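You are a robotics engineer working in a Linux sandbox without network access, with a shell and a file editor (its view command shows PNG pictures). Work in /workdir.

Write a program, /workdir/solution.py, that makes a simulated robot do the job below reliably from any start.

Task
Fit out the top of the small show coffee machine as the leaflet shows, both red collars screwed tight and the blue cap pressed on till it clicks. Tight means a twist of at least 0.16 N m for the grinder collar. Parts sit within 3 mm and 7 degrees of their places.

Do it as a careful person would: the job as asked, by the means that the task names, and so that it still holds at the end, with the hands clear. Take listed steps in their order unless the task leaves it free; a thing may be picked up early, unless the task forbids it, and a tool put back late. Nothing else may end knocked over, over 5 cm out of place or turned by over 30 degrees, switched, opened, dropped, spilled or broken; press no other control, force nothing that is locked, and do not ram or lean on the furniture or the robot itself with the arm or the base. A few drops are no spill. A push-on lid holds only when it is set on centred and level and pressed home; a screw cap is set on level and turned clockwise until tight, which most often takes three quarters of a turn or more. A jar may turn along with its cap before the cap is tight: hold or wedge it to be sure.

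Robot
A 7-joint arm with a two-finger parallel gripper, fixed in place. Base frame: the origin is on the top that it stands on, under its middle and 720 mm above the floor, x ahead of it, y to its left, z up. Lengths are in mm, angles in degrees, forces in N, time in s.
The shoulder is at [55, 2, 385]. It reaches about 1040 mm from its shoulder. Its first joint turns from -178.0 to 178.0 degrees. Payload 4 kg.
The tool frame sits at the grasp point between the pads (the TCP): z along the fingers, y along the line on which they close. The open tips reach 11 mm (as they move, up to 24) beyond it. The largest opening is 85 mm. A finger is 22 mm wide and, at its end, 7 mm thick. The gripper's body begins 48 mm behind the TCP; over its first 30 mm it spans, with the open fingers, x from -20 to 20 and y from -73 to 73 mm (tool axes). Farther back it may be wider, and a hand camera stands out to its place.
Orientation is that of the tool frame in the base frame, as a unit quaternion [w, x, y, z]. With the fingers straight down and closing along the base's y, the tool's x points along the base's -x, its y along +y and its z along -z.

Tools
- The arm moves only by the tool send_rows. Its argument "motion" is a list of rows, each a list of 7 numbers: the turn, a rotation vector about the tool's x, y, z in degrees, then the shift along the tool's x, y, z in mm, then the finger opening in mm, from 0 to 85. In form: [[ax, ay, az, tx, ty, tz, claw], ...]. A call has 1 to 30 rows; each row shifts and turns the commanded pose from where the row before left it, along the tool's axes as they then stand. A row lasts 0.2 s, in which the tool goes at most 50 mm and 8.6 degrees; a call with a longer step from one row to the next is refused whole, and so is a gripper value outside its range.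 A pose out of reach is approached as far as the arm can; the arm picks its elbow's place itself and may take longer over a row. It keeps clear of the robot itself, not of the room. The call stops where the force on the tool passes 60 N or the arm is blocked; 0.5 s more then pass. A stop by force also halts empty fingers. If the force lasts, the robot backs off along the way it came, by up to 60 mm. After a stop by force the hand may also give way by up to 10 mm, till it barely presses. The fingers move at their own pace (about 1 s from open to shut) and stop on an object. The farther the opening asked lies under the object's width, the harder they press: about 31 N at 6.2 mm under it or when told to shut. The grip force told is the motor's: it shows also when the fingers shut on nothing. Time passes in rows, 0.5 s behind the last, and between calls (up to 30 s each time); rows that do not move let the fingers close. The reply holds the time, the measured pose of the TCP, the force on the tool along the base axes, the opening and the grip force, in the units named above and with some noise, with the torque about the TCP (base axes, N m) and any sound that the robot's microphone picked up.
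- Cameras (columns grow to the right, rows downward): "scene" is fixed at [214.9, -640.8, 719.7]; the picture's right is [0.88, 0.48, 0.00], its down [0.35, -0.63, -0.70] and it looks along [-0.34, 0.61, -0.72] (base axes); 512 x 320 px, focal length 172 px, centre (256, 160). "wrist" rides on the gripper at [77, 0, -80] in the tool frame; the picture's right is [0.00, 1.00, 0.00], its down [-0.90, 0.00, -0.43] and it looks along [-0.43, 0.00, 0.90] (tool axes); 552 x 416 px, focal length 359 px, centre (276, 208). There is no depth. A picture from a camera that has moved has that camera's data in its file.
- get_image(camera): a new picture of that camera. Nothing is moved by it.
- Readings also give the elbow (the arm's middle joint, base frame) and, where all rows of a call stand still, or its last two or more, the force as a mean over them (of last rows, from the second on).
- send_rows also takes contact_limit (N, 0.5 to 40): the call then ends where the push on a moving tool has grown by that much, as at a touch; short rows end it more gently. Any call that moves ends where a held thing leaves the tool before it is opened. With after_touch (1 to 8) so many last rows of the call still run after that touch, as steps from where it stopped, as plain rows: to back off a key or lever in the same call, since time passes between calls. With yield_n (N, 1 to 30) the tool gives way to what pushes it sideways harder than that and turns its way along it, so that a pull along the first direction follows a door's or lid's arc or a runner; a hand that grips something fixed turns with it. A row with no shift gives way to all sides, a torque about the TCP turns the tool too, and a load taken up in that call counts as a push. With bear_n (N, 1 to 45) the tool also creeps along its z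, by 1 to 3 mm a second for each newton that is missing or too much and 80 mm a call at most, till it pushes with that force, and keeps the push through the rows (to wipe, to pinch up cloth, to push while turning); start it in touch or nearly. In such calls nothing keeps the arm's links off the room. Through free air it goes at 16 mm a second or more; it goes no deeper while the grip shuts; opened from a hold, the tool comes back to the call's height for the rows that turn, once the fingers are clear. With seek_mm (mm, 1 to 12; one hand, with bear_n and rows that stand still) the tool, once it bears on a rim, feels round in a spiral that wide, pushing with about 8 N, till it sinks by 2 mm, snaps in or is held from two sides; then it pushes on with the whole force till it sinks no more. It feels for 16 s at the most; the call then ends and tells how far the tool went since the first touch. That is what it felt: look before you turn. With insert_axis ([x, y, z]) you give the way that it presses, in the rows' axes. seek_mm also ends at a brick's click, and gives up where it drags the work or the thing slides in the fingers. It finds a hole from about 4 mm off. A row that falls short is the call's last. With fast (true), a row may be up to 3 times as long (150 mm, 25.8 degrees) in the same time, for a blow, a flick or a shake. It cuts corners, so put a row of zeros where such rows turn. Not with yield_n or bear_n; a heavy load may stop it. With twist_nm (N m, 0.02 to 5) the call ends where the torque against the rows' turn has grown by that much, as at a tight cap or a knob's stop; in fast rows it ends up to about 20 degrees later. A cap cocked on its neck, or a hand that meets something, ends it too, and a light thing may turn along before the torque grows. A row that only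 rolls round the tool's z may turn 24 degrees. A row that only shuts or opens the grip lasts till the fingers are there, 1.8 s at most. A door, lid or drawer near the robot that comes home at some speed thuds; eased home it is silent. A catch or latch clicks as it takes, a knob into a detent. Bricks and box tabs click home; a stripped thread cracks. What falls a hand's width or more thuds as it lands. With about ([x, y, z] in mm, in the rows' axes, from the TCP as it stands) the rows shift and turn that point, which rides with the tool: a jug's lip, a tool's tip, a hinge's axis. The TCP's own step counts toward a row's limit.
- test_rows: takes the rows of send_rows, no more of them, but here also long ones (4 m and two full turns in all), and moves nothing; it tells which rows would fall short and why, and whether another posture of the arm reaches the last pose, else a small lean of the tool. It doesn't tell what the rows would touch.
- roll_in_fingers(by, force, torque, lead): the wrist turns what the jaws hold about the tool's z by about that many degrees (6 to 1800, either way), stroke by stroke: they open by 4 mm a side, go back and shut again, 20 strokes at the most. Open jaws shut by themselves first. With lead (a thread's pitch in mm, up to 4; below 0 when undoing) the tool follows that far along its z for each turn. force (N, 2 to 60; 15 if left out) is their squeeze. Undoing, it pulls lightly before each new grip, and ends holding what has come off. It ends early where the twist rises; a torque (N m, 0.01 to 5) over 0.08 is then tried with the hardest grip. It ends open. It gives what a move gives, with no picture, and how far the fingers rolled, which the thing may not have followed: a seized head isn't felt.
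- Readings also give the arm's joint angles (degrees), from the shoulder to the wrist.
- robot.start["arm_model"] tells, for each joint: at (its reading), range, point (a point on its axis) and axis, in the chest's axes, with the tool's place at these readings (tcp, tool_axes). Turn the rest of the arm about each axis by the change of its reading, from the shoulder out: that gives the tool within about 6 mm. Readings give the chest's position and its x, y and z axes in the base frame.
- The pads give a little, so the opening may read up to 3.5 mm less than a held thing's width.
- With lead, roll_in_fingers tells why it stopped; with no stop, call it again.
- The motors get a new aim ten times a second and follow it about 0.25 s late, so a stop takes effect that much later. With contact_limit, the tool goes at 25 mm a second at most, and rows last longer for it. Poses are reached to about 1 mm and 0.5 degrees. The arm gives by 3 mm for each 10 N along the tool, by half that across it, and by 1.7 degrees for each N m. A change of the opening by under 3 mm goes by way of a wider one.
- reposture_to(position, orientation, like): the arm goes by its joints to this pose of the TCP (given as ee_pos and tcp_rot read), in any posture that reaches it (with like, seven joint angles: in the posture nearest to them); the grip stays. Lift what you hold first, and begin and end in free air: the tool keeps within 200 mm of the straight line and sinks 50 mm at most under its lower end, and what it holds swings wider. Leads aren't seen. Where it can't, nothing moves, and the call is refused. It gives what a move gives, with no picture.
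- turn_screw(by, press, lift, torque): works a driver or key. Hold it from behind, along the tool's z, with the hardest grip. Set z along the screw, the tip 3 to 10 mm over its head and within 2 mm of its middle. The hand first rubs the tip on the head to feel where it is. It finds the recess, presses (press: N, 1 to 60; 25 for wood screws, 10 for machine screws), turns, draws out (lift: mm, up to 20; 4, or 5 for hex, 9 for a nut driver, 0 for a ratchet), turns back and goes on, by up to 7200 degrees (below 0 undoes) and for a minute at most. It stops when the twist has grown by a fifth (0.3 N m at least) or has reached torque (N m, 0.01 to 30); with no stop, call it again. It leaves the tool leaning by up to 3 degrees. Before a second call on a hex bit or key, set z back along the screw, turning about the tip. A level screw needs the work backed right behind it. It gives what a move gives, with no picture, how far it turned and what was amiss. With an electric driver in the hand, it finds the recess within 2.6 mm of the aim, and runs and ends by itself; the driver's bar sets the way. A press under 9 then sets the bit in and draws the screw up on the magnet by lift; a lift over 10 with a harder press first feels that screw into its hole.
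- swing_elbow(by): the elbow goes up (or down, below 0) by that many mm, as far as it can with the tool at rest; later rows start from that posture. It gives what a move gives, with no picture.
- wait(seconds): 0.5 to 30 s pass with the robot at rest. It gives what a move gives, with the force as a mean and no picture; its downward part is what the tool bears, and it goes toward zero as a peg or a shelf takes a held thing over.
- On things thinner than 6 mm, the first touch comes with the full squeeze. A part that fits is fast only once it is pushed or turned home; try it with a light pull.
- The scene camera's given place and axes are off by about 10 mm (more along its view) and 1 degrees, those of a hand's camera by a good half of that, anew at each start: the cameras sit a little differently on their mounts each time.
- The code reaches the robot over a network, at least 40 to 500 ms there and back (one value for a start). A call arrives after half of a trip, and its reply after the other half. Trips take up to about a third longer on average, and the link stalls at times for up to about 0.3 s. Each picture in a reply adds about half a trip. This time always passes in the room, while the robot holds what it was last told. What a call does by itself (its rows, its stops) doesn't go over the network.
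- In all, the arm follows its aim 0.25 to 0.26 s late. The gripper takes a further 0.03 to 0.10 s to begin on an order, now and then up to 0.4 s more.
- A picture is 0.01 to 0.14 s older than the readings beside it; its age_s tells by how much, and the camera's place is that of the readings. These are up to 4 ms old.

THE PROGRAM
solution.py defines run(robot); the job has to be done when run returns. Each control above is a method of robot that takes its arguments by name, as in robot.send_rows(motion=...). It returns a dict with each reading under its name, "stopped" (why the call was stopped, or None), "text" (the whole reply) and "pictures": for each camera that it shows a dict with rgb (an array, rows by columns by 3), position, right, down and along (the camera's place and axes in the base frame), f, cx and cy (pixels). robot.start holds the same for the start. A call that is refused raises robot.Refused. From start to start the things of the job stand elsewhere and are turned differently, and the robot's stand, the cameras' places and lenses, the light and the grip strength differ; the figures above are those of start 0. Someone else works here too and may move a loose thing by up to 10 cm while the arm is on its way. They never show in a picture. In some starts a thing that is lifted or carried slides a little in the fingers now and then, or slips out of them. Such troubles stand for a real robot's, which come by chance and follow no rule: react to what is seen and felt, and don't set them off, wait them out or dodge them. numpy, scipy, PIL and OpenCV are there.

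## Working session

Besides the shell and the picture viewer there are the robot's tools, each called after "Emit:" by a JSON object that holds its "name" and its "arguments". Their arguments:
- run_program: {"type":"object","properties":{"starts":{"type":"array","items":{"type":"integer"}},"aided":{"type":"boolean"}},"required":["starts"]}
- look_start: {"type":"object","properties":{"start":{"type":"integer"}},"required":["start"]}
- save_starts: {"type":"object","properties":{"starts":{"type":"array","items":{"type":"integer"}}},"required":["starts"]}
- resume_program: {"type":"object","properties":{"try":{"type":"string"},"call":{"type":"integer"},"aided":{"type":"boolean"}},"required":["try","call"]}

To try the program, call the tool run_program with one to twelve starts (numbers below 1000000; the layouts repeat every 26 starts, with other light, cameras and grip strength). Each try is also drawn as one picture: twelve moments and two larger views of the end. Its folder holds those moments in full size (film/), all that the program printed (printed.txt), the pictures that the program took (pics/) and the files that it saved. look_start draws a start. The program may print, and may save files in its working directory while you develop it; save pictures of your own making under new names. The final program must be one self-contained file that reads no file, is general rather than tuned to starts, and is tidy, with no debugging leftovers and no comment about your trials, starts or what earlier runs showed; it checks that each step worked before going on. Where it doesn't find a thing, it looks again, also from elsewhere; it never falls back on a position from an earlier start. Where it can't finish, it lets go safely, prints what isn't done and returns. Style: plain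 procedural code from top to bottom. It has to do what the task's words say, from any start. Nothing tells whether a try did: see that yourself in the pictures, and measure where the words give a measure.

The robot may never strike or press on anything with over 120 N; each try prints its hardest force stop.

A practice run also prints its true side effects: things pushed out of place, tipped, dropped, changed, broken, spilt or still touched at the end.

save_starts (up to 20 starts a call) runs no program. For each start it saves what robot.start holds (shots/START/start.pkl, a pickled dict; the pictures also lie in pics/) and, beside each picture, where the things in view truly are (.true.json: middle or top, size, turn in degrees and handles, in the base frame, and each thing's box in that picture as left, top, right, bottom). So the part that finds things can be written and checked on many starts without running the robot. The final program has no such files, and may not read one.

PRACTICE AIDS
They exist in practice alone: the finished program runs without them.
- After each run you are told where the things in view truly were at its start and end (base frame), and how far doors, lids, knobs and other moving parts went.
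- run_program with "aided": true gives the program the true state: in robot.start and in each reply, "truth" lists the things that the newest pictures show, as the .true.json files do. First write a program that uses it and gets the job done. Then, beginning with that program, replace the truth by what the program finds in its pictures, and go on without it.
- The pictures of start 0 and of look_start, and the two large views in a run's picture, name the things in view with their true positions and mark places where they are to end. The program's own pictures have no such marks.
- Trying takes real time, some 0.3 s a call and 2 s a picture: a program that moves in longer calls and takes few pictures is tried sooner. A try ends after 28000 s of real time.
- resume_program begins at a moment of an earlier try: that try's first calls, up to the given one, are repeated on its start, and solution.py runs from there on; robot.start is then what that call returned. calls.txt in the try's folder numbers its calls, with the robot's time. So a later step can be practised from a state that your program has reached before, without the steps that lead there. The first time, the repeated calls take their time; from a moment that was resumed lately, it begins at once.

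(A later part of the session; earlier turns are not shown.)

View /workdir/pics/a.png

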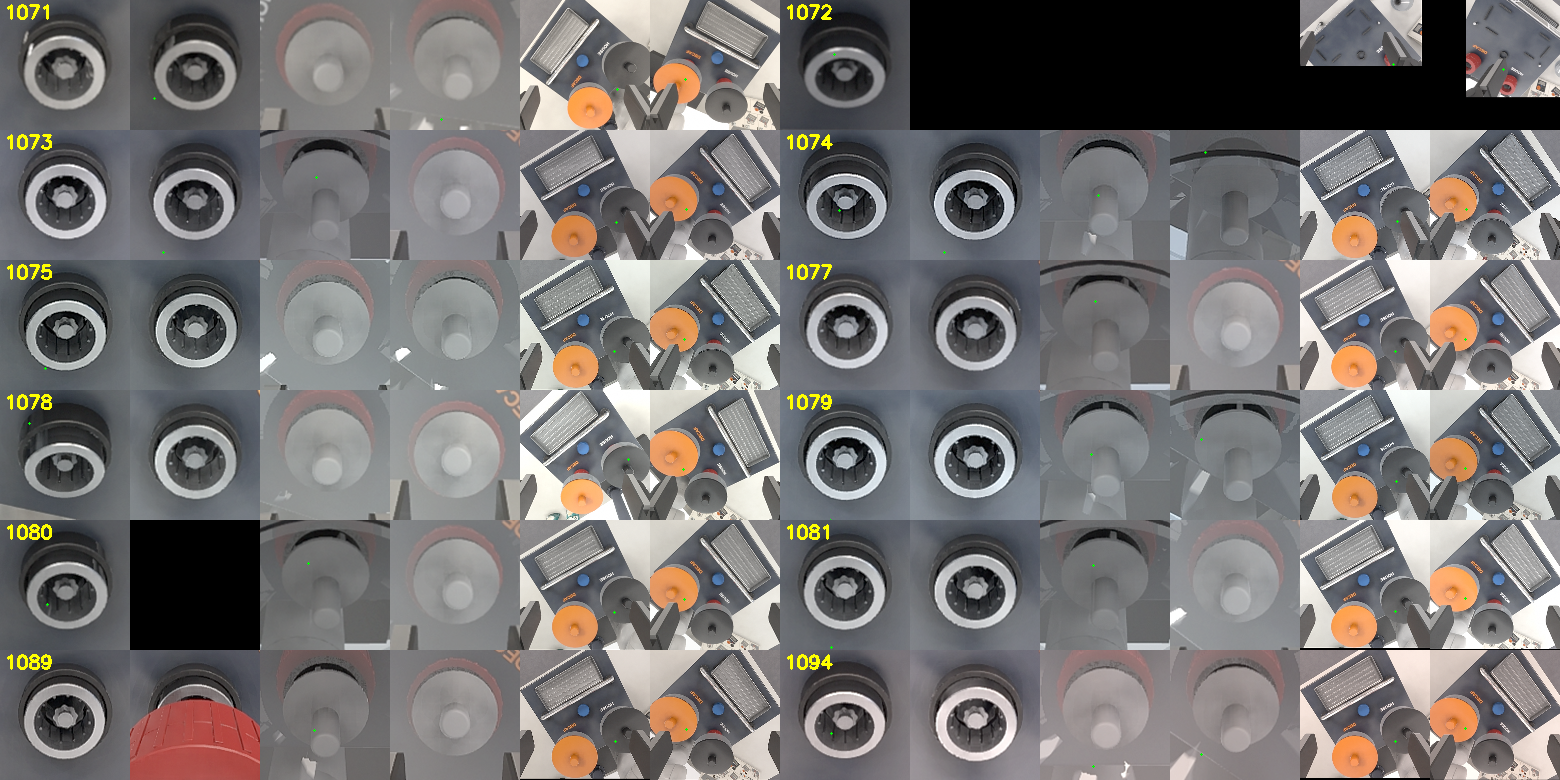

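View /workdir/runs/054_start1072/film.png

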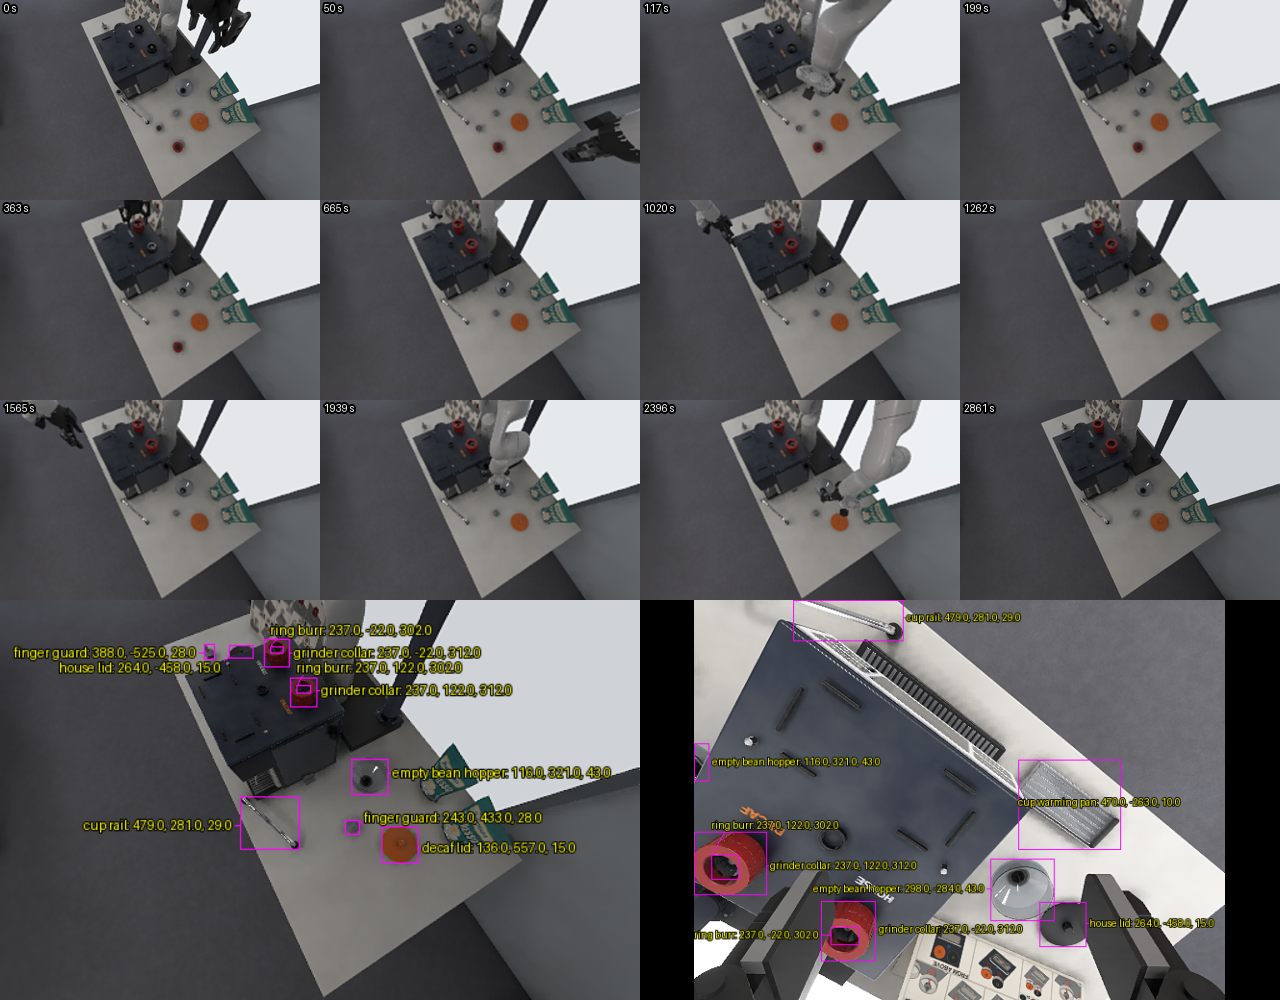

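```bash
cd /workdir && cat src/f_work.py
```

```text
# ---------------------------------------------------------------- choosing grips

def holds(kind):
    """The ways to hold a part: tool poses in the part's frame, each with its width and what speaks against it."""
    width, lowest, aim = GRIPS[kind]
    if kind == "hopper":
        spots = [(shift(0, side * 56.5, aim), 0) for side in (-1, 1)]
    elif kind == "rail":
        spots = [(shift(along, 0, aim) @ turn(x=roll), 0.1 * abs(along) + 0.25 * abs(roll))
                 for along in (-64, -32, 0, 32, 64) for roll in (-46, -39, -32, -24, -12, 0, 12, 24, 32, 39, 46)]
    else:
        spots = [(shift(along, 0, aim), 0.1 * abs(along)) for along in ((-30, 0, 30) if kind == "pan" else (0,))]
    ways = []
    for lean in (0, -8, 8, -16, 16, -24, 24, -33, 33, -43, 43):
        depth = min(14, (aim - lowest - 11 * abs(np.sin(np.radians(lean)))) / np.cos(np.radians(lean)))
        grip = hand_pose((0, 0, 0), 0, lean) @ shift(z=depth - tip_reach(width))
        ways += [(spot @ grip @ shift(z=-short), width, cost + 0.15 * abs(lean) + 0.003 * lean ** 2 + 3 * short)
                 for spot, cost in spots for short in ((0, 6) if abs(lean) < 20 and len(spots) == 1 else (0,))]
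    width = RIGHTING_WIDTHS.get(kind, width)
    for spot in [shift(RAIL_END) @ turn(z=yaw) for yaw in (-90, 90)] if kind == "rail" else [np.eye(4)]:
        ways += [(spot @ hand_pose((0, 0, height), 0, side * lean) @ shift(z=depth - tip_reach(width)),
                  width, 0.4 * lean - depth)
                 for height, lean in RIGHTING.get(kind, []) for side in (-1, 1) for depth in (4, 7)]
    return [(hold, width, cost + 40 * (release_tilt(kind, hold) > LYING)) for hold, width, cost in ways]


def spins(kind):
    """The turns about its axis after which a part is the same as before."""
    return [turn(z=yaw) for yaw in range(0, 360, 180 if kind in LONG_PARTS else 10)]


def merits(poses, solids, opening):
    """How good each tool pose is to work in; minus infinity where it can't be taken."""
    fingers, rest = clearances(poses, solids, opening)
    joints = postures(poses)[0]
    slant = np.degrees(np.arccos(np.clip(-np.asarray(poses)[:, 2, 2], -1, 1)))
    strain = 0.02 * np.abs(joints[:, 6]) + 0.02 * np.abs(joints[:, 4]) + 0.2 * np.maximum(0, 45 - joints[:, 3])
    merit = 1.5 * np.minimum(fingers, 8) + 0.7 * np.minimum(rest, 20) - strain - 0.002 * slant ** 2
    return np.where(np.minimum(fingers, rest) > 0, merit, -np.inf)


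def best_first(merit, count):
    return [index for index in np.argsort(-merit)[:count] if merit[index] > -np.inf]


def release_tilt(kind, hold, flattest=FLATTEST[0]):
    """The tilt at which to let a part go: so near upright that it drops onto its foot, or else lying on its side."""
    lean = np.degrees(np.arccos(np.clip(-hold[2, 2], -1, 1)))
    if lean - flattest < 0.75 * np.degrees(np.arctan2(rims(kind)[0][0], HEIGHTS[kind] / 2)):
        return max(0, lean - flattest)
    return np.clip(lean - 48, max(AT_REST[kind][:2]), 105)


def tipped(kind, hold, tilt):
    """A held part on a level surface, tilted so that the hand comes nearer to upright."""
    axis = np.cross(hold[:3, 2], [0, 0, -1])
    return resting(kind, turn(*axis * tilt / (length(axis) + 1e-9)))


def regrip_merits(kind, frames, rest, solids):
    """How well a part that lies at rest in each of some frames can be gripped so as to stand it up."""
    tools = np.vstack([rest @ spins(kind) @ hold for hold, _, _ in holds(kind)
                       if release_tilt(kind, hold) < LYING and carried(hold, CAMERA_PLACE)[2] > 50])
    tools = tools[np.argsort(tools[:, 2, 2] + np.abs(tools[:, 2, 1]))[:12]]
    merit = merits(np.vstack(frames[:, None] @ tools), solids, min(85, GRIPS[kind][0] + 20))
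    return merit.reshape(len(frames), -1).max(1)


def true_enough(kind, hold):
    """Whether a hold serves to put a part into its seat; the rail's unseen foot is only sure in a plain one."""
    return hold[2, 2] < -0.65 and (kind != "rail" or (abs(hold[0, 3]) < 48 and abs(hold[2, 1]) < 0.3))


def plan_placing(kind, hold, width, goals, solids, flattest=FLATTEST[0]):
    """The one of some goals onto which the arm can best bring a held part down, suitably spun; or None."""
    opening, tilt = min(85, width + 14), release_tilt(kind, hold, flattest)
    for goal in goals:
        if goal[2, 3] < TOP / 2 or (true_enough(kind, hold) and not tilt):
            poses = goal @ spins(kind) @ tipped(kind, hold, tilt)
            merit = merits(poses @ hold, solids, opening)
            if tilt > LYING and merit.max() > -np.inf:
                later = regrip_merits(kind, goal @ spins(kind), tipped(kind, hold, max(AT_REST[kind][:2])), solids)
                merit += np.where(later > 18, later, -np.inf)
            for pose in poses[best_first(merit, 5)]:
                if climb(shift(z=HOVER) @ pose @ hold, solids, opening, body_points(kind, inverse(hold))):
                    return pose
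    return None


def plan_picking(part, goals, solids):
    """A hold that serves to bring a part to one of some goals, its width, and the tool pose and opening; or None."""
    kind, useless = part["kind"], set()
    ways = [(hold, width, part["pose"] @ spin @ hold, cost)
            for hold, width, cost in holds(kind) for spin in spins(kind)]
    snug = min(5, distance(solids, body_points(kind, part["pose"])).min() - 1)
    tools, costs = (np.array([way[index] for way in ways]) for index in (2, 3))
    for slack, spare in ((20, 2.5), (12, 1.5), (7, 0)):
        opening = min(85, GRIPS[kind][0] + slack)
        merit = merits(tools, solids, opening) - costs
        merit[gaps(solids, tools, finger_sweep(GRIPS[kind][0], opening)) < 0.5] = -np.inf
        ranked = (ways[index] for index in best_first(merit, len(ways)) if id(ways[index][0]) not in useless)
        for hold, width, tool, _ in islice(ranked, 80):
            way, load = np.array(line(tool, tool @ shift(z=-STANDOFF), 10, 5)), body_points(kind, inverse(hold))
            opening = min(85, width + slack)
            if (room([tool, *way], solids, opening).min() > spare and gaps(solids, way, load).min() > snug
                    and climb(way[-1], solids, opening, load)):
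                if plan_placing(kind, hold, width, goals, solids) is not None:
                    return hold, width, tool, opening
                useless.add(id(hold))
    return None


def seat_pose(kind, place):
    return state["machine"] @ shift(*place) @ turn(z=90 * (kind in LONG_PARTS))


def free_spots(part, keep_clear=()):
    """Upright poses on bare table, the nearer ones first, that can be reached even when the machine is fitted out."""
    kind, (cells, bare) = part["kind"], state["bare"]
    solids = obstacles(part) + bodies({"kind": step[0], "pose": seat_pose(step[0], step[2])} for step in STEPS)
    yaws = range(0, 180, 30 if kind in LONG_PARTS else 180)
    poses = np.array([shift(*spot) @ turn(z=bearing(spot) + yaw)
                      for spot in cells[bare > min(RADII[kind], 90) + 35] for yaw in yaws])
    if not len(poses):
        return []
    apart = gaps([*solids, *keep_clear], poses, body_points(kind, np.eye(4), 20))
    merit = merits(poses @ min(holds(kind), key=lambda way: way[2])[0], solids, min(85, GRIPS[kind][0] + 20))
    merit += np.where(apart > 12, 0.3 * apart, -np.inf) - 0.01 * length(poses[:, :3, 3] - part["pose"][:3, 3])
    spots = []
    while merit.max() > -np.inf and len(spots) < 12 * len(yaws):
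        spots.append(poses[merit.argmax()])
        merit[(length(poses[:, :3, 3] - spots[-1][:3, 3]) < 90) & (poses[:, :3, 0] @ spots[-1][:3, 0] > 0.94)] = -np.inf
    return spots


# ---------------------------------------------------------------- picking up

def lose(part):
    forget(part)
    state["lost_at"] = middle_of(part["kind"], part["pose"])
    raise RuntimeError(f"the {part['kind']} is no longer where it was")


def check_place(part, views):
    if not still_there(part, views):
        lose(part)


def sight(part):
    """Looks at a part, if need be from several sides, and gives the view that shows it as a list."""
    for far, aside, slant in ((400, 0, 0), (280, -50, 20), (280, 50, 20)):
        views = look_at(middle_of(part["kind"], part["pose"]), far, aside, slant)
        if still_there(part, views):
            return views
    return lose(part)


def pick(part, goals):
    """Takes a part up with a grip that serves to bring it to one of some goals; tells whether there is such a grip."""
    kind, views = part["kind"], sight(part)
    plan = plan_picking(part, goals, obstacles(part))
    if not plan:
        return False
    hold, expected, tool, opening = plan
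    grip, state["claw"] = inverse(part["pose"]) @ tool, opening
    go_to(tool @ shift(z=-STANDOFF))
    views = views if kind in LONG_PARTS or part["pose"][2, 2] < 0.999 else []
    for back in (35, 28):
        views.append(take_view())
        check_place(part, views)
        move(part["pose"] @ grip @ shift(z=-back), contact_limit=8)
    tool = part["pose"] @ grip
    if not move(tool, 4, contact_limit=8) and length(state["tool"][:3, 3] - tool[:3, 3]) > 3:
        raise RuntimeError(f"the fingers met something beside the {kind}")
    if kind in LONG_PARTS:
        check_place(part, views + [take_view()])
    width = set_fingers(0)
    if abs(width - expected) > min(4, 0.85 * expected):
        set_fingers(opening)
        raise RuntimeError(f"the fingers missed the {kind}")
    x, _, z = (inverse(tool) @ state["tool"])[:3, 3]
    forget(part)
    state["held"] = dict(part, hold=hold @ shift(x, 0, z), width=width)
    move(tool @ shift(z=-STANDOFF))
    return True


def plan_dragging(part, solids):
    """The tool poses between which the shut fingertips can draw a squat part into the open, or None."""
    kind, axis = part["kind"], part["pose"][:3, 2]
    body, middle = body_points(kind, part["pose"]), middle_of(kind, part["pose"])
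    tips = [hand_pose([*middle[:2], body[:, 2].max() - 6], heading, lean) @ turn(x=cant)
            for heading in range(0, 360, 8) for lean in range(-56, 57, 7) for cant in range(-36, 37, 12)]
    tools = [shift(z=np.abs(tip[2, :2]) @ [11, 7]) @ tip @ shift(z=-tip_reach(0)) for tip in tips]
    # A part on its side would roll away, unless it is drawn along its axis.
    angles = np.degrees(np.arctan2(axis[1], axis[0])) + np.arange(0, 360, 15 if abs(axis[2]) > 0.3 else 180)
    ways = [np.array([shift(*(turn(z=angle) @ shift(far))[:2, 3]) for far in range(10, 101, 10)]) for angle in angles]
    ways = [way for way in ways if gaps(solids, way, body).min() > min(distance(solids, body).min() - 1, 5)
            and distance([state["table"]], carried(way[-1], body)).max() < -40]
    for index in best_first(merits(tools, solids, 0), 40) if HEIGHTS[kind] < 60 and RADII[kind] < 30 else ():
        tool, over = tools[index], shift(z=25) @ tools[index]
        clear = [way for way in ways if room([*way @ tool, way[-1] @ over], solids, 0).min() > 0]
        if clear and room(line(over, over @ shift(z=-60), 10, 5), solids, 0).min() > 0:
            return tool, max(clear, key=lambda way: gaps(solids, way, body).sum())[-1] @ tool
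    return None


def drag_out(part):
    """Draws a part into the open; tells whether there is room for that."""
    plan = plan_dragging(part, obstacles(part))
    if plan:
        start, end = plan
        set_fingers(0)
        go_to(shift(z=25) @ start @ shift(z=-60))
        move(shift(z=25) @ start, contact_limit=6)
        move(shift(z=-4) @ start, 1.5, contact_limit=3)
        move(end @ inverse(start) @ state["aim"], 5, contact_limit=15)
        rise(25)
        forget(part)
        look_over(carried(state["tool"], [0, 0, tip_reach(0)]) * [1, 1, 0], 130)
    return bool(plan)


def check_hold():
    """Measures how the part sits in the fingers, where it may have slid or, more rarely, sagged or pivoted."""
    held, views = state["held"], [take_view()]
    kind, pads, pose = held["kind"], state["tool"] @ shift(z=12), state["tool"] @ inverse(held["hold"])
    play = PLAY.get(kind, USUAL_PLAY)
    best = best_fit(kind, [shift(z=-slide * play[2]) @ pose for slide in (0, 0.8, 1.6)], views, play, pads)
    # The camera looks along the rail and can't see it pivot.
    for changes, freedom, least, gain in {"rail": [], "hopper": [SAGGED, PIVOTED]}.get(kind, [PIVOTED]):
        mark, looks, _ = judge(kind, best, views)
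        if looks and mark < 0.7:
            starts = [nudged(shift(z=-slide) @ pose, pads, change) for change in changes for slide in (0, 7, 14)]
            askew = best_fit(kind, starts, views, freedom, pads)
            best = askew if judge(kind, askew, views)[0] > max(mark + gain, least) else best
    held["seen"] = kind in LONG_PARTS or judge(kind, best, views)[0] > 0.4
    if held["seen"]:
        held["hold"] = inverse(best) @ state["tool"]


# ---------------------------------------------------------------- putting down

def bring_over(goals):
    """Carries the held part to just above one of some goals; gives the pose in which it is to be let go."""
    held = state["held"]
    for _ in range(2):
        hold = held["hold"]
        plans = (plan_placing(held["kind"], hold, held["width"], goals, obstacles(), lean) for lean in FLATTEST)
        goal = next((plan for plan in plans if plan is not None), None)
        if goal is None:
            raise RuntimeError(f"there is no room to put the {held['kind']} down")
        go_to(shift(z=HOVER) @ goal @ hold)
        check_hold()
        if length(rotation_between(hold, held["hold"])) < 6:
            break
    return goal


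def lower(goal, start):
    """Feels the held part down from a height over goal; tells how far above goal it meets something."""
    target = goal @ state["held"]["hold"]
    if move(shift(z=start) @ target, contact_limit=6):
        move(shift(z=-4) @ target, 1.5, contact_limit=6)
    return state["tool"][2, 3] - target[2, 3]


def release():
    held, state["held"] = state["held"], None
    set_fingers(min(85, held["width"] + 14))
    move(state["aim"] @ shift(z=-25), 8)
    rise(50)


def set_down(goals):
    """Stands the held part on the table and looks how it has come to rest."""
    goal = bring_over(goals)
    lower(goal, 12)
    release()
    if not examine(goal[:3, 3] * [1, 1, 0]):
        look_over(goal[:3, 3] * [1, 1, 0], 260)


def set_aside(part, keep_clear=()):
    """Stands a part upright on a free spot; tells whether it could be gripped for that."""
    goals = free_spots(part, keep_clear)
    picked = pick(part, goals)
    if picked:
        set_down(goals)
    return picked


def clear_the_way(part):
    """Sets aside the loose parts that keep the hand from gripping or drawing a part; tells whether it moved any."""
    solids = obstacles(*state["loose"])
    grip = plan_picking(part, free_spots(part), solids)
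    tools = [grip[2]] if grip else plan_dragging(part, solids) or []
    way = [pose for tool in tools for pose in line(tool @ shift(z=-STANDOFF), tool, 30, 5)]
    hand = [solid for pose in way for solid in placed(HAND_SOLIDS + finger_solids(60), pose)]
    in_the_way = [other for other in state["loose"]
                  if other is not part and distance(hand, body_points(other["kind"], other["pose"])).min() < 12]
    return any([set_aside(other, [dict(solid, outer=solid["outer"] + 25) for solid in hand]) for other in in_the_way])


def make_reachable(part):
    """Does one thing toward getting a grip on a part: stands it elsewhere, draws it out or clears the way to it."""
    its_place = bodies([part]) if part["pose"][2, 2] > 0.99 else []
    if not (set_aside(part, its_place) or drag_out(part) or clear_the_way(part)):
        raise RuntimeError(f"there is no room to grip the {part['kind']}")


def slide_home(along):
    """Slides the pan to and fro along its length; tells whether it has sunk so that ridges stop it at both ends."""
    start, stop = state["tool"][:3, 3] @ along, np.inf
    for way in (8, -8, 8):
        rise(1)
        move(shift(*(start + way - state["aim"][:3, 3] @ along) * along) @ state["aim"], 1, contact_limit=7)
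        earlier, stop = stop, state["tool"][:3, 3] @ along
        move(shift(z=-9) @ state["aim"], 1.5, contact_limit=9)
        if abs(stop - earlier) < 4:
            return True
    return False


def seat(goal):
    """Feels the held part into its seat, trying all round the aim where it lands on a rim."""
    held, kind = state["held"], state["held"]["kind"]
    entry, enough = SEATING[kind]
    for far in (0, 0, 1.2, 2.4):
        for angle in np.linspace(0, 360, np.clip(round(4 * far), 1, 2 if kind == "pan" else 10), endpoint=False):
            height = lower(shift(*(turn(z=angle) @ shift(far))[:2, 3]) @ goal, entry + 7)
            if height < enough and (kind != "pan" or slide_home(goal[:3, 0])):
                return
            rise(max(entry + 7 - height, 5))
        if kind == "rail":
            # The camera can't tell how far the rail has slid, so its feet feel for the top beside the pins.
            rise(12)
            slide = lower(shift(*-24 * state["machine"][:2, 0]) @ goal, entry + 19)
            held["hold"] = shift(z=slide) @ held["hold"]
            rise(entry + 7)
        else:
            rise(20)
            check_hold()
    raise RuntimeError(f"the {kind} did not go into its seat")


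def hand_over(pose, opening, height):
    """Brings the empty hand, fingers straight down, to a height over a fitted part."""
    poses = [hand_pose(pose[:3, 3] + [0, 0, height], heading) for heading in range(-180, 180, 10)]
    tool = poses[np.argmax(merits([shift(z=40) @ pose for pose in poses], obstacles(), opening))]
    set_fingers(opening)
    go_to(shift(z=40) @ tool)
    move(shift(z=25) @ tool)
    move(tool, 3, contact_limit=6)


def screw(degrees):
    return note(state["robot"].roll_in_fingers(by=degrees, force=30, torque=TIGHT, lead=2 if degrees > 0 else -2))


def tighten(goal):
    """Screws a collar down until the wrist feels it is tight; backs it off first if it has jammed."""
    for jammed in (False, True):
        hand_over(goal, 74, 18 + tip_reach(58))
        if jammed:
            screw(-360)
        for _ in range(5):
            if screw(1800)["stopped"]:
                break
        set_fingers(0)
        tight = any(send([[0, 0, 1, 0, 0, 0]] + [STILL] * 3)["wrist_torque"][2] > TIGHT for _ in range(25))
        set_fingers(74)
        rise(75)
        if tight and sits_right("collar", goal, 0)[0]:
            return
    raise RuntimeError("the collar did not screw down tight")


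def press_home(goal):
    """Presses the cap with the shut fingertips until it clicks."""
    hand_over(goal, 0, HEIGHTS["cap"] + tip_reach(0))
    for force in (20, 30, 42):
        send([STILL] * 8, bear_n=force)
        clicked = "snap" in state["sounds"] or "click" in state["sounds"]
        if clicked:
            break
    rise(60)
    set_fingers(60)
    if not (clicked and sits_right("cap", goal, 0)[0]):
        raise RuntimeError("the cap did not click home")


def seen_in_place(kind, goal, views, proud):
    """Whether some views show a part at goal or no more than proud above it, and its pose if they show it at all."""
    middle, starts = middle_of(kind, goal), [shift(z=height) @ goal for height in (0, 3.5, 7)]
    pose = best_fit(kind, starts, views, (2, 2, 4, 1, 1, kind in LONG_PARTS), shift(*middle))
    x, y, z = middle_of(kind, pose) - middle
    mark, _, coloured = judge(kind, pose, views)
    if mark < SEATED_MARKS[kind] or (kind in COLOURS and not coloured):
        return False, None
    # The height of a long part shows less clearly than that of a round one.
    blur = 3.5 * (kind in LONG_PARTS)
    level = length(rotation_between(goal, pose)) < 5
    return level and np.hypot(x, y) < 2.5 and -3.5 - blur < z < 2 + blur + proud, pose


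def sits_right(kind, goal, proud):
    """Looks at a fitted part, from more sides if it doesn't seem to be in its place."""
    views, verdict = [], (False, None)
    for aside in (-80, 80) if kind in LONG_PARTS else (None, -80, 80):
        views += [take_view()] if aside is None else look_at(middle_of(kind, goal), 280, aside, 25)
        verdict = seen_in_place(kind, goal, views, proud) if views else verdict
        if verdict[0]:
            break
    return verdict


def fell_into_place(kind, goal):
    """Whether a part that was lost right over its seat has dropped into it; one that stuck halfway counts as loose."""
    middle = middle_of(kind, goal)
    views = look_twice(middle, 280) if length((state.get("lost_at", np.inf) - middle)[:2]) < 80 else []
    if not views:
        return False
    right, pose = seen_in_place(kind, goal, views, PROUD.get(kind, 0))
    if not right:
        roll, pitch = 280 / (16 if kind == "rail" else RADII[kind]), 280 / RADII[kind]
        starts = [shift(z=z) @ goal @ askew for x in (-1, 0, 1) for y in (-1, 0, 1) for z in (3, 8, 13)
                  for askew in (shift(5 * x, 5 * y), turn(roll * x, pitch * y), turn(roll * x, 0, pitch * y))]
        pose = best_fit(kind, starts, views, (4, 4, 4, 8, 8, 2 * (kind in LONG_PARTS)), shift(*middle))
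    radius, height, darkest, lightest = FACES.get(kind, (1, HEIGHTS[kind], 0, np.inf))
    face = np.concatenate([shades(view, carried(pose, [0, 0, height]), radius) for view in views])
    if not darkest < face.mean() < lightest:
        return False
    part = measured(kind, pose, views)
    if not right and part["mark"] > 1:
        state["loose"].append(part)
        del state["lost_at"]
    return right


def keep_in_reach(part, goal):
    """Sets aside the other parts that the arm could no longer get at once this one is at goal."""
    for other in [other for other in state["loose"] if other is not part]:
        solids = obstacles(other) + placed(BODIES[part["kind"]], goal)
        tools = [other["pose"] @ spin @ hold for hold, _, _ in holds(other["kind"]) for spin in spins(other["kind"])]
        now, then = (room(tools, around, GRIPS[other["kind"]][0]).max() for around in (obstacles(other), solids))
        if then < min(now - 1, 8):
            set_aside(other)


def put_on(kind, goal):
    """Fetches the loose part of a kind that lies on the side of goal, and puts it into its seat."""
    side = np.sign((goal - state["machine"])[1, 3])
    for attempt in range(5):
        part = max(find(kind), key=lambda part: side * part["pose"][1, 3] + 9 * part["pose"][2, 3])
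        if goal[2, 3] + HEIGHTS[kind] > SHOULDER[2]:
            keep_in_reach(part, goal)
        if not pick(part, [goal]):
            make_reachable(part)
            continue
        state["sounds"] = ""
        spun_goal = bring_over([goal])
        if state["held"]["seen"] or attempt:
            seat(spun_goal)
            release()
            return
        # A part that can't be made out in the fingers may hang by an edge, so it is gripped afresh.
        set_down(free_spots(state["held"]))
    raise RuntimeError(f"no grip was found on the {kind}")


def fit(kind, goal):
    """Does one step of the leaflet, or what is left of it."""
    if not any(part["pose"] is goal for part in state["fitted"]):
        if not fell_into_place(kind, goal):
            put_on(kind, goal)
        state.pop("lost_at", None)
        state["fitted"].append({"kind": kind, "pose": goal, "fast": kind not in PROUD})
    part = next(part for part in state["fitted"] if part["pose"] is goal)
    right, pose = sits_right(kind, goal, 0 if part["fast"] else PROUD[kind])
    if not right:
        state["fitted"] = [other for other in state["fitted"] if other is not part]
        if pose is None:
            state["lost_at"] = middle_of(kind, goal)
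        else:
            state["loose"].append({"kind": kind, "pose": pose})
        raise RuntimeError(f"the {kind} does not sit in its place")
    if not part["fast"]:
        (tighten if kind == "collar" else press_home)(goal)
        part["fast"] = True


# ---------------------------------------------------------------- the job

def back_off():
    """Draws the fingers out of whatever they are at, if there is room behind the hand."""
    behind = state["aim"] @ shift(z=-40)
    here, there = room([state["aim"], behind], *setting())
    if there > min(here, 5) - 1:
        move(behind, contact_limit=10)


def persist(name, action, *arguments):
    """Tries an action until it works, each time with an empty hand; tells whether it did."""
    troubles = []
    while len(troubles) < 9 and max(map(troubles.count, troubles), default=0) < 4:
        try:
            if troubles and "machine" in state:
                back_off()
            if state["held"]:
                set_down(free_spots(state["held"]))
            action(*arguments)
            return True
        except (RuntimeError, state["robot"].Refused) as trouble:
            print(f"{name}: {trouble}")
            troubles.append(str(trouble))
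    return False


def let_go():
    """Lowers whatever is still held until it rests on something, and opens the fingers."""
    if state["held"]:
        move(shift(z=10 - state["aim"][2, 3]) @ state["aim"], contact_limit=4)
        release()


def check_all(steps):
    """Takes the hand clear of the machine, and looks whether the uncovered parts have stayed in their places."""
    views = [view for aside in (-50, 50) for view in look_at(carried(state["machine"], [0, 0, 330]), 360, aside, 15)]
    for _, kind, goal in steps:
        if kind in UNCOVERED and not (views and seen_in_place(kind, goal, views, 1)[0]):
            fit(kind, goal)


def run(robot):
    state.clear()
    state.update(robot=robot, claw=85, sounds="", mount_error=np.eye(4), held=None, loose=[], fitted=[], clutter=[])
    note(robot.start)
    if not (persist("finding the machine", find_machine) and persist("finding the parts", survey)):
        print("Nothing is done.")
        return
    steps = [(name, kind, seat_pose(kind, place)) for kind, name, place in STEPS]
    for index, (name, kind, goal) in enumerate(steps):
        if not persist(name, fit, kind, goal):
            with suppress(RuntimeError, robot.Refused):
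                let_go()
                back_off()
            print("Not done:", ", ".join(step[0] for step in steps[index:]))
            return
    print("All parts are fitted." if persist("last look", check_all, steps) else "Not done: a part has left its place.")
```

```bash
cd /workdir && cat up.py; grep -nE "left the|leaves|thud|slip" runs/054_start1072/calls.txt | head; sed -n '235,330p' runs/054_start1072/calls.txt | cut -c1-170
```

```text
from ov import *
import json,os
CAM=shift(*CAMERA_PLACE); CAM[:3,:3]=np.c_[[0,1,0],np.cross(CAMERA_AXIS,[0,1,0]),CAMERA_AXIS]
def calls(run): return sorted(int(os.path.basename(f).split('_')[0]) for f in glob.glob(f'runs/{run}/pics/*wrist.json'))
def uj(run,c): return json.load(open(f'runs/{run}/pics/{c:03d}_wrist.json'))
def uview(run,c,width=85):
    j=uj(run,c); j['rgb']=cv2.imread(f'runs/{run}/pics/{c:03d}_wrist.png')[...,::-1]; v=make_view(j,None,width); v['tool']=v['mount']@inverse(CAM); v['call']=c; return v
def uload(run):
    state.update(mount_error=np.eye(4),held=None,loose=[],fitted=[],clutter=[]); C=calls(run)
    V=[uview(run,c) for c in C[2:19]]; state['machine']=machine_at(read_labels(V[0])); n=sum(camera(v)[2,3]-TOP<420 and read_labels(v) is not None for v in V[:7])
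    calibrate(V[:n]); calibrate(V[:n]); views=V[n:n+10]; coarse=level_grid((330,50,0),(170,600),8.)
    state["white"]=np.median(np.vstack([from_above(v,v["rgb"],coarse)[from_above(v,open_pixels(v,0),coarse)>0] for v in views]),0); return views
if __name__=='__main__':
    ims=[]
    for a in sys.argv[4:]:
        r,c=a.split(':'); cs=[k for k in calls(r) if int(c.split('..')[0])<=k<=int(c.split('..')[1])] if '..' in c else map(int,c.split(','))
        ims+=[lab(cv2.resize(cv2.imread(f'runs/{r}/pics/{k:03d}_wrist.png')[...,::-1],None,fx=float(sys.argv[3]),fy=float(sys.argv[3]),interpolation=cv2.INTER_AREA),f'{r[-4:]} {k}') for k in cs]
    show(ims,sys.argv[1],int(sys.argv[2]))
235 638.8 s get_image
236 641.8 s send_rows
237 642.0 s get_image
238 643.0 s send_rows
239 645.2 s send_rows
240 647.2 s send_rows
241 649.6 s send_rows
242 652.4 s send_rows
243 655.1 s send_rows
244 657.5 s send_rows
245 659.9 s send_rows
246 661.7 s reposture_to
247 661.8 s get_image
248 664.6 s send_rows
249 667.4 s send_rows
250 668.7 s send_rows
251 670.1 s send_rows
252 672.0 s send_rows
253 674.3 s send_rows
254 676.5 s send_rows
255 678.8 s reposture_to
256 681.1 s send_rows
257 681.3 s get_image
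258 684.1 s send_rows
259 685.6 s reposture_to
260 688.1 s send_rows
261 688.3 s get_image
262 694.4 s send_rows
263 694.5 s get_image
264 702.7 s send_rows
265 702.8 s get_image
266 705.3 s send_rows
267 707.1 s send_rows
268 707.3 s get_image
269 710.2 s send_rows
270 710.3 s get_image
271 711.5 s send_rows
272 713.7 s send_rows
273 715.1 s send_rows
274 717.6 s send_rows
275 718.6 s send_rows
276 720.9 s send_rows
277 723.0 s send_rows
278 724.7 s reposture_to
279 724.8 s get_image
280 727.2 s send_rows
281 729.4 s send_rows
282 731.4 s reposture_to
283 733.5 s send_rows
284 733.6 s get_image
285 737.2 s send_rows
286 739.9 s send_rows
287 742.5 s send_rows
288 745.2 s send_rows
289 747.8 s send_rows
290 750.2 s reposture_to
291 752.9 s send_rows
292 755.5 s send_rows
293 757.6 s reposture_to
294 757.7 s get_image
295 760.6 s send_rows
296 763.0 s send_rows
297 765.5 s send_rows
298 768.1 s send_rows
299 768.2 s get_image
300 770.2 s send_rows
301 771.9 s send_rows
302 772.0 s get_image
303 774.0 s send_rows
304 775.9 s send_rows
305 776.0 s get_image
306 778.6 s send_rows
307 781.1 s reposture_to
308 781.2 s get_image
309 783.5 s send_rows
310 783.7 s get_image
311 786.5 s send_rows
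312 786.6 s get_image
313 788.9 s send_rows
314 791.2 s reposture_to
315 793.3 s send_rows
316 793.4 s get_image
317 796.2 s send_rows
318 796.4 s get_image
319 799.3 s send_rows
320 801.7 s send_rows
321 804.2 s send_rows
322 806.7 s send_rows
323 806.9 s get_image
324 814.3 s send_rows
325 816.9 s send_rows
326 817.1 s get_image
327 820.0 s send_rows
328 822.0 s reposture_to
329 824.5 s send_rows
330 826.8 s reposture_to
```

```bash
cd /workdir && sed -n '135,160p' runs/054_start1080/calls.txt | cut -c1-150; cat src/d_move.py
```

```text
135 262.7 s reposture_to
136 262.8 s get_image
137 265.3 s send_rows
138 267.9 s send_rows
139 268.8 s send_rows
140 270.2 s send_rows
141 272.0 s send_rows
142 272.1 s get_image
143 273.1 s send_rows
144 274.1 s send_rows
145 275.1 s send_rows
146 277.4 s send_rows
147 343.3 s roll_in_fingers
148 383.9 s roll_in_fingers
149 385.6 s send_rows
150 386.9 s send_rows
151 388.3 s send_rows
152 389.7 s send_rows
153 390.7 s send_rows
154 392.8 s send_rows
155 392.9 s get_image
156 395.9 s send_rows
157 398.5 s send_rows
158 400.2 s reposture_to
159 400.3 s get_image
160 402.9 s send_rows


# ---------------------------------------------------------------- the arm and what it must keep clear of

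def postures(poses):
    """Joint angles, elbow and wrist for each tool pose with the elbow up, and whether it is reached."""
    poses = np.asarray(poses)
    wrist = poses[:, :3, 3] - HAND * poses[:, :3, 2]
    span = wrist - SHOULDER
    out = np.sqrt(np.maximum(length(span[:, :2]) ** 2 - WRIST_OFFSET ** 2, 1))
    reach = np.clip(np.hypot(out, span[:, 2]), 150, UPPER_ARM + FOREARM - 1)
    pan = np.arctan2(span[:, 1], span[:, 0]) + np.arctan2(WRIST_OFFSET, out)
    bend = np.arccos((reach ** 2 - UPPER_ARM ** 2 - FOREARM ** 2) / (2 * UPPER_ARM * FOREARM))
    dip = np.arctan2(out, span[:, 2]) - np.arctan2(FOREARM * np.sin(bend), UPPER_ARM + FOREARM * np.cos(bend))
    elbow = SHOULDER + Rotation.from_euler("ZY", np.c_[pan, dip]).apply([0, -18, UPPER_ARM])
    rest = Rotation.from_euler("ZY", np.c_[pan, dip + bend]).inv().as_matrix() @ poses[:, :3, :3]
    side = np.where((rest[:, 0, 2] < 0) & (np.abs(rest[:, 1, 2]) < 0.07), -1, 1)
    roll = np.where(np.abs(rest[:, 1, 2]) < 0.07, 0, np.arctan2(rest[:, 1, 2], rest[:, 0, 2]))
    twist = np.arctan2(rest[:, 1, 0] - rest[:, 0, 1], -rest[:, 0, 0] - rest[:, 1, 1])
    joints = np.degrees(np.c_[pan, dip, 0 * pan, bend, -roll, side * np.arccos(np.clip(rest[:, 2, 2], -1, 1)),
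                              twist + roll])
    # Rather than bend a nearly straight wrist sideways, the arm lets its elbow sag.
    toward_wall = (np.abs(joints[:, 4]) > 65) & (np.abs(joints[:, 5]) < 35) & (poses[:, 0, 2] > 0) & (elbow[:, 0] < 90)
    reached = (np.abs(joints) < JOINT_LIMITS).all(1) & (joints[:, 3] > 20) & (out > 110) & ~toward_wall
    return joints, elbow, wrist, reached


def obstacles(*but):
    parts = [part for part in state["loose"] + state["fitted"] if not any(part is other for other in but)]
    return placed(MACHINE + FITTINGS[:3], state["machine"]) + STAND + WALL + state["clutter"] + bodies(parts)


def gaps(solids, poses, points):
    """For each tool pose, the least distance from some points that ride on the tool to the solids."""
    cloud = points @ poses[:, :3, :3].transpose(0, 2, 1) + poses[:, None, :3, 3]
    middles, spread = cloud.mean(1), length(points - points.mean(0)).max()
    least = np.full(len(poses), 40.0)
    for solid in solids:
        near = distance([solid], middles) < spread + least
        if near.any():
            least[near] = np.minimum(least[near], distance([solid], cloud[near]).min(1))
    return least


def clearances(poses, solids, opening):
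    """For each tool pose, the room left round the fingers and round the rest of the arm."""
    poses = np.asarray(poses)
    _, elbow, wrist, reached = postures(poses)
    share = np.linspace(0, 1, 12)[:, None, None]
    upper_arm = distance(solids, SHOULDER + (0.15 + 0.85 * share) * (elbow - SHOULDER)).min(0) - 80
    forearm = distance(solids, elbow + share * (wrist - elbow)).min(0) - 62
    links = finger_solids(opening)
    tips = np.vstack([skin(solid, 7) for solid in links[:4]])
    knuckles = np.vstack([skin(solid, 16) for solid in links[4:]])
    hand = np.vstack([skin(solid, 20) for solid in HAND_SOLIDS])
    fingers, rest = np.full((2, len(poses)), -99.0)
    reached &= gaps(TABLE_TOP, poses, tips) > 1
    fingers[reached] = gaps(solids, poses[reached], tips)
    rest[reached] = np.minimum(gaps(solids + TABLE_TOP, poses[reached], knuckles) - 1,
                               gaps(solids + TABLE_TOP, poses[reached], hand) - 5)
    return fingers, np.minimum(rest, np.minimum(upper_arm, forearm))


def room(poses, solids, opening, load=None):
    """For each tool pose, the least room left round the arm and round a load, given as points in the tool frame."""
    least = np.minimum(*clearances(poses, solids, opening))
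    return least if load is None else np.minimum(least, gaps(solids + TABLE_TOP, np.asarray(poses), load))


def polar(pose):
    """A tool pose as the wrist's bearing, distance and height, and the hand's two tilts and twist."""
    wrist = pose[:3, 3] - HAND * pose[:3, 2]
    hand = turn(z=-bearing(wrist)) @ pose @ turn(x=180)
    axis = np.cross([0, 0, 1], hand[:3, 2])
    tilt = axis * np.degrees(np.arctan2(length(axis), hand[2, 2])) / (length(axis) + 1e-12)
    twist = rotation_between(turn(*tilt), hand)[2]
    return np.array([bearing(wrist), length((wrist - SHOULDER)[:2]), wrist[2], *tilt[:2], twist])


def from_polar(values):
    pan, out, height, tilt_x, tilt_y, twist = values
    wrist = shift(*SHOULDER[:2]) @ turn(z=pan) @ shift(out, 0, height)
    return wrist @ turn(tilt_x, tilt_y) @ turn(z=twist) @ turn(x=180) @ shift(z=HAND)


def swing(*poses):
    """Closely spaced poses that swing round the robot from each pose to the next; the first is left out."""
    path = []
    for start, end in zip(map(polar, poses), map(polar, poses[1:])):
        change = np.abs(end - start)
        tilt = length(change[3:5])
        way = np.radians(change[0]) * (max(start[1], end[1]) + 100) + length(change[1:3]) + np.radians(tilt) * HAND
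        count = int(max(way / 35, (change[0] + tilt + change[5]) / 7)) + 1
        path += [from_polar(values) for values in np.linspace(start, end, count + 1)[1:]]
    return path


def climb(pose, *scene):
    """A clear way from pose up to where the upright hand can cross the machine, or None."""
    path = [pose]
    for _ in range(25):
        here = polar(path[-1])
        summit = from_polar([min(here[0], 55), np.clip(here[1], 300, 480), CROSSING + HAND, 0, 0, here[5]])
        rest = swing(path[-1], summit)
        if room(rest, *scene).min() > 20:
            return path + rest
        upright = -here[3:5] / max(length(here[3:5]), 6)
        steps = np.array([(np.degrees(side / here[1]), out, up, *upright * straighten, 0) for side in (0, -15, 15)
                          for out in (0, -20, 20) for up in (30, 8) for straighten in (0, 3, 6)])
        poses = [from_polar(here + step) for step in steps]
        left = room(poses, *scene)
        best = np.argmax(np.minimum(left, 25) + np.abs(steps) @ [-0.1, -0.02, 0.2, 0.1, 0.1, 0])
        if left[best] < 2:
            return None
        path += swing(path[-1], poses[best])
    return None


def setting():
    """What the arm must keep clear of, how wide its fingers are and the points of what they hold."""
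    held = state["held"]
    load = body_points(held["kind"], inverse(held["hold"])) if held else None
    return obstacles(), max(state["claw"], state["reply"]["width"]), load


def route(goal):
    """A clear way from where the tool is to goal, no higher than it needs to be; or None."""
    scene = setting()
    margin = np.clip(room([state["tool"], goal], *scene).min() - 3, 1, 20)
    if room(swing(state["tool"], goal), *scene).min() > margin:
        return swing(state["tool"], goal)
    up, down = climb(state["tool"], *scene), climb(goal, *scene)
    for height in (250, 350, 440, 1000) if up and down else ():
        ascent, descent = ([way[0]] + [pose for pose in way[1:] if pose[2, 3] < height] for way in (up, down))
        across = swing(ascent[-1], descent[-1])
        if room(across, *scene).min() > (25 if height < CROSSING else 5):
            return ascent[1:] + across + descent[-2::-1]
    return None


# ---------------------------------------------------------------- moving

def note(reply):
    """Keeps a reply's readings, and notices when the held part has gone."""
    w, x, y, z = reply["tcp_rot"]
    state["tool"] = shift(*reply["ee_pos"])
    state["tool"][:3, :3] = Rotation.from_quat([x, y, z, w]).as_matrix()
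    state["aim"], state["reply"] = state["tool"], reply
    state["sounds"] += str(reply.get("heard", ""))
    held = state["held"]
    if held and ("left the tool" in str(reply["stopped"]) or reply["width"] < max(0.8, held["width"] - 6)):
        state.update(held=None, lost_at=state["tool"][:3, 3])
        raise RuntimeError(f"the {held['kind']} slipped out of the fingers")
    return reply


def send(rows, **options):
    """Sends rows, and keeps track of the commanded pose, which is steadier than the measured one."""
    start = aim = state["aim"]
    for row in rows:
        aim = aim @ shift(*row[3:]) @ turn(*row[:3])
    motion = [[float(value) for value in row] + [float(state["claw"])] for row in rows]
    reply = note(state["robot"].send_rows(motion=motion, **options))
    way, left = (aim - start)[:3, 3], (aim - state["tool"])[:3, 3]
    if reply["stopped"]:
        left = (left - way * (left @ way) / (way @ way + 1e-9)) * ("contact_limit" in options)
    if length(left) < 1.2:
        state["aim"] = shift(*0.7 * left) @ state["tool"]
    return reply


def set_fingers(opening):
    state["claw"] = opening
    return send([STILL])["width"]


def raise_elbow():
    """Swings the elbow back up if it has sagged to one side; the tool stays where it is."""
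    if postures([state["tool"]])[1][0, 2] - state["reply"]["elbow"][2] > 20:
        with suppress(state["robot"].Refused):
            note(state["robot"].swing_elbow(by=200))


def follow(poses, **options):
    """Takes the tool through closely spaced poses; tells whether nothing stopped it."""
    while poses:
        raise_elbow()
        poses = line(state["aim"], poses[0], 45, 8) + poses[1:]
        rows = [[*rotation_between(a, b), *(inverse(a) @ b)[:3, 3]] for a, b in zip([state["aim"]] + poses, poses[:30])]
        if send(rows, **options)["stopped"]:
            return False
        poses = poses[30:]
    return True


def move(pose, step=10.0, **options):
    return follow(line(state["aim"], pose, step, 7.0), **options)


def rise(height):
    move(shift(z=height) @ state["aim"])


def reposture(pose):
    """Goes to pose by the joints and ends with the elbow up."""
    x, y, z, w = Rotation.from_matrix(pose[:3, :3]).as_quat().tolist()
    try:
        reply = state["robot"].reposture_to(position=pose[:3, 3].tolist(), orientation=[w, x, y, z],
                                            like=postures([pose])[0][0].tolist())
    except state["robot"].Refused:
        return False
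    return not note(reply)["stopped"]


def travel(path):
    """Follows a way, and puts the arm back into the posture it was planned for whenever the elbow strays."""
    for stretch in np.array_split(path, len(path) // 11 + 1):
        arrived = follow(list(stretch))
        if not arrived and "robot's body" in state["reply"]["stopped"]:
            rest = stretch[length(stretch[:, :3, 3] - state["tool"][:3, 3]).argmin():]
            arrived = reposture(rest[0]) and follow(list(rest))
        if not arrived:
            raise RuntimeError(f"the arm was stopped on its way ({state['reply']['stopped']})")
        joints, elbow, _, _ = postures(stretch[-1:])
        reply = state["reply"]
        astray = length(elbow - reply["elbow"]) > 40 or np.abs(joints - reply["joint angles"]).max() > 30
        if astray and room(stretch[-1:], *setting())[0] > 15:
            reposture(stretch[-1])


def go_to(pose):
    path = route(pose)
    if not path:
        raise RuntimeError("no clear way was found")
    travel(path)


def take_view():
    picture = state["robot"].get_image(camera="wrist")["pictures"]["wrist"]
    return make_view(picture, state["tool"], state["reply"]["width"])


def look_at(place, far, aside=0, slant=0, earlier=()):
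    """Adds to earlier views one of a place, from a new spot as near the asked viewpoint as gives a free sight."""
    place = np.asarray(place, float)
    choices = np.array([(swerve, lean, more) for swerve in range(-140, 141, 20)
                        for lean in (45, 35, 25, 15, 5, -5, -15) for more in (0, 70, -70)])
    poses = np.array([viewpoint(place, far + more, bearing(place) + swerve, lean) for swerve, lean, more in choices])
    eyes = poses[:, :3, :3] @ CAMERA_PLACE + poses[:, :3, 3]
    share = np.linspace(0.1, 1, 20)[:, None]
    rays = place + share[..., None] * (eyes - place)
    free = distance(placed(MACHINE, state["machine"]) + STAND, rays) / (0.3 + share)
    merit = np.minimum(free.min(0), 60) - np.abs(choices - [aside, 25 - slant, 0]) @ [0.1, 0.2, 0.1]
    for view in earlier:
        merit += 0.3 * np.minimum(length(eyes - camera(view)[:3, 3]), 100)
    merit[~postures(poses)[3]] = -np.inf
    state["claw"], poses = 85, poses[np.argsort(-merit)[:90]]
    for pose in poses[room(poses, obstacles(), 85) > 15]:
        path = route(pose)
        if path:
            travel(path)
            return [*earlier, take_view()]
    return list(earlier)


def look_twice(place, far):
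    return look_at(place, far, 35, 20, look_at(place, far, -35))
```

```bash
cd /workdir && export OMP_NUM_THREADS=1 && python3 up.py pics/b.png 6 0.48 054_start1072:261..400 && python3 up.py pics/c.png 4 0.7 054_start1080:118..180
```

```text
(no output)
```

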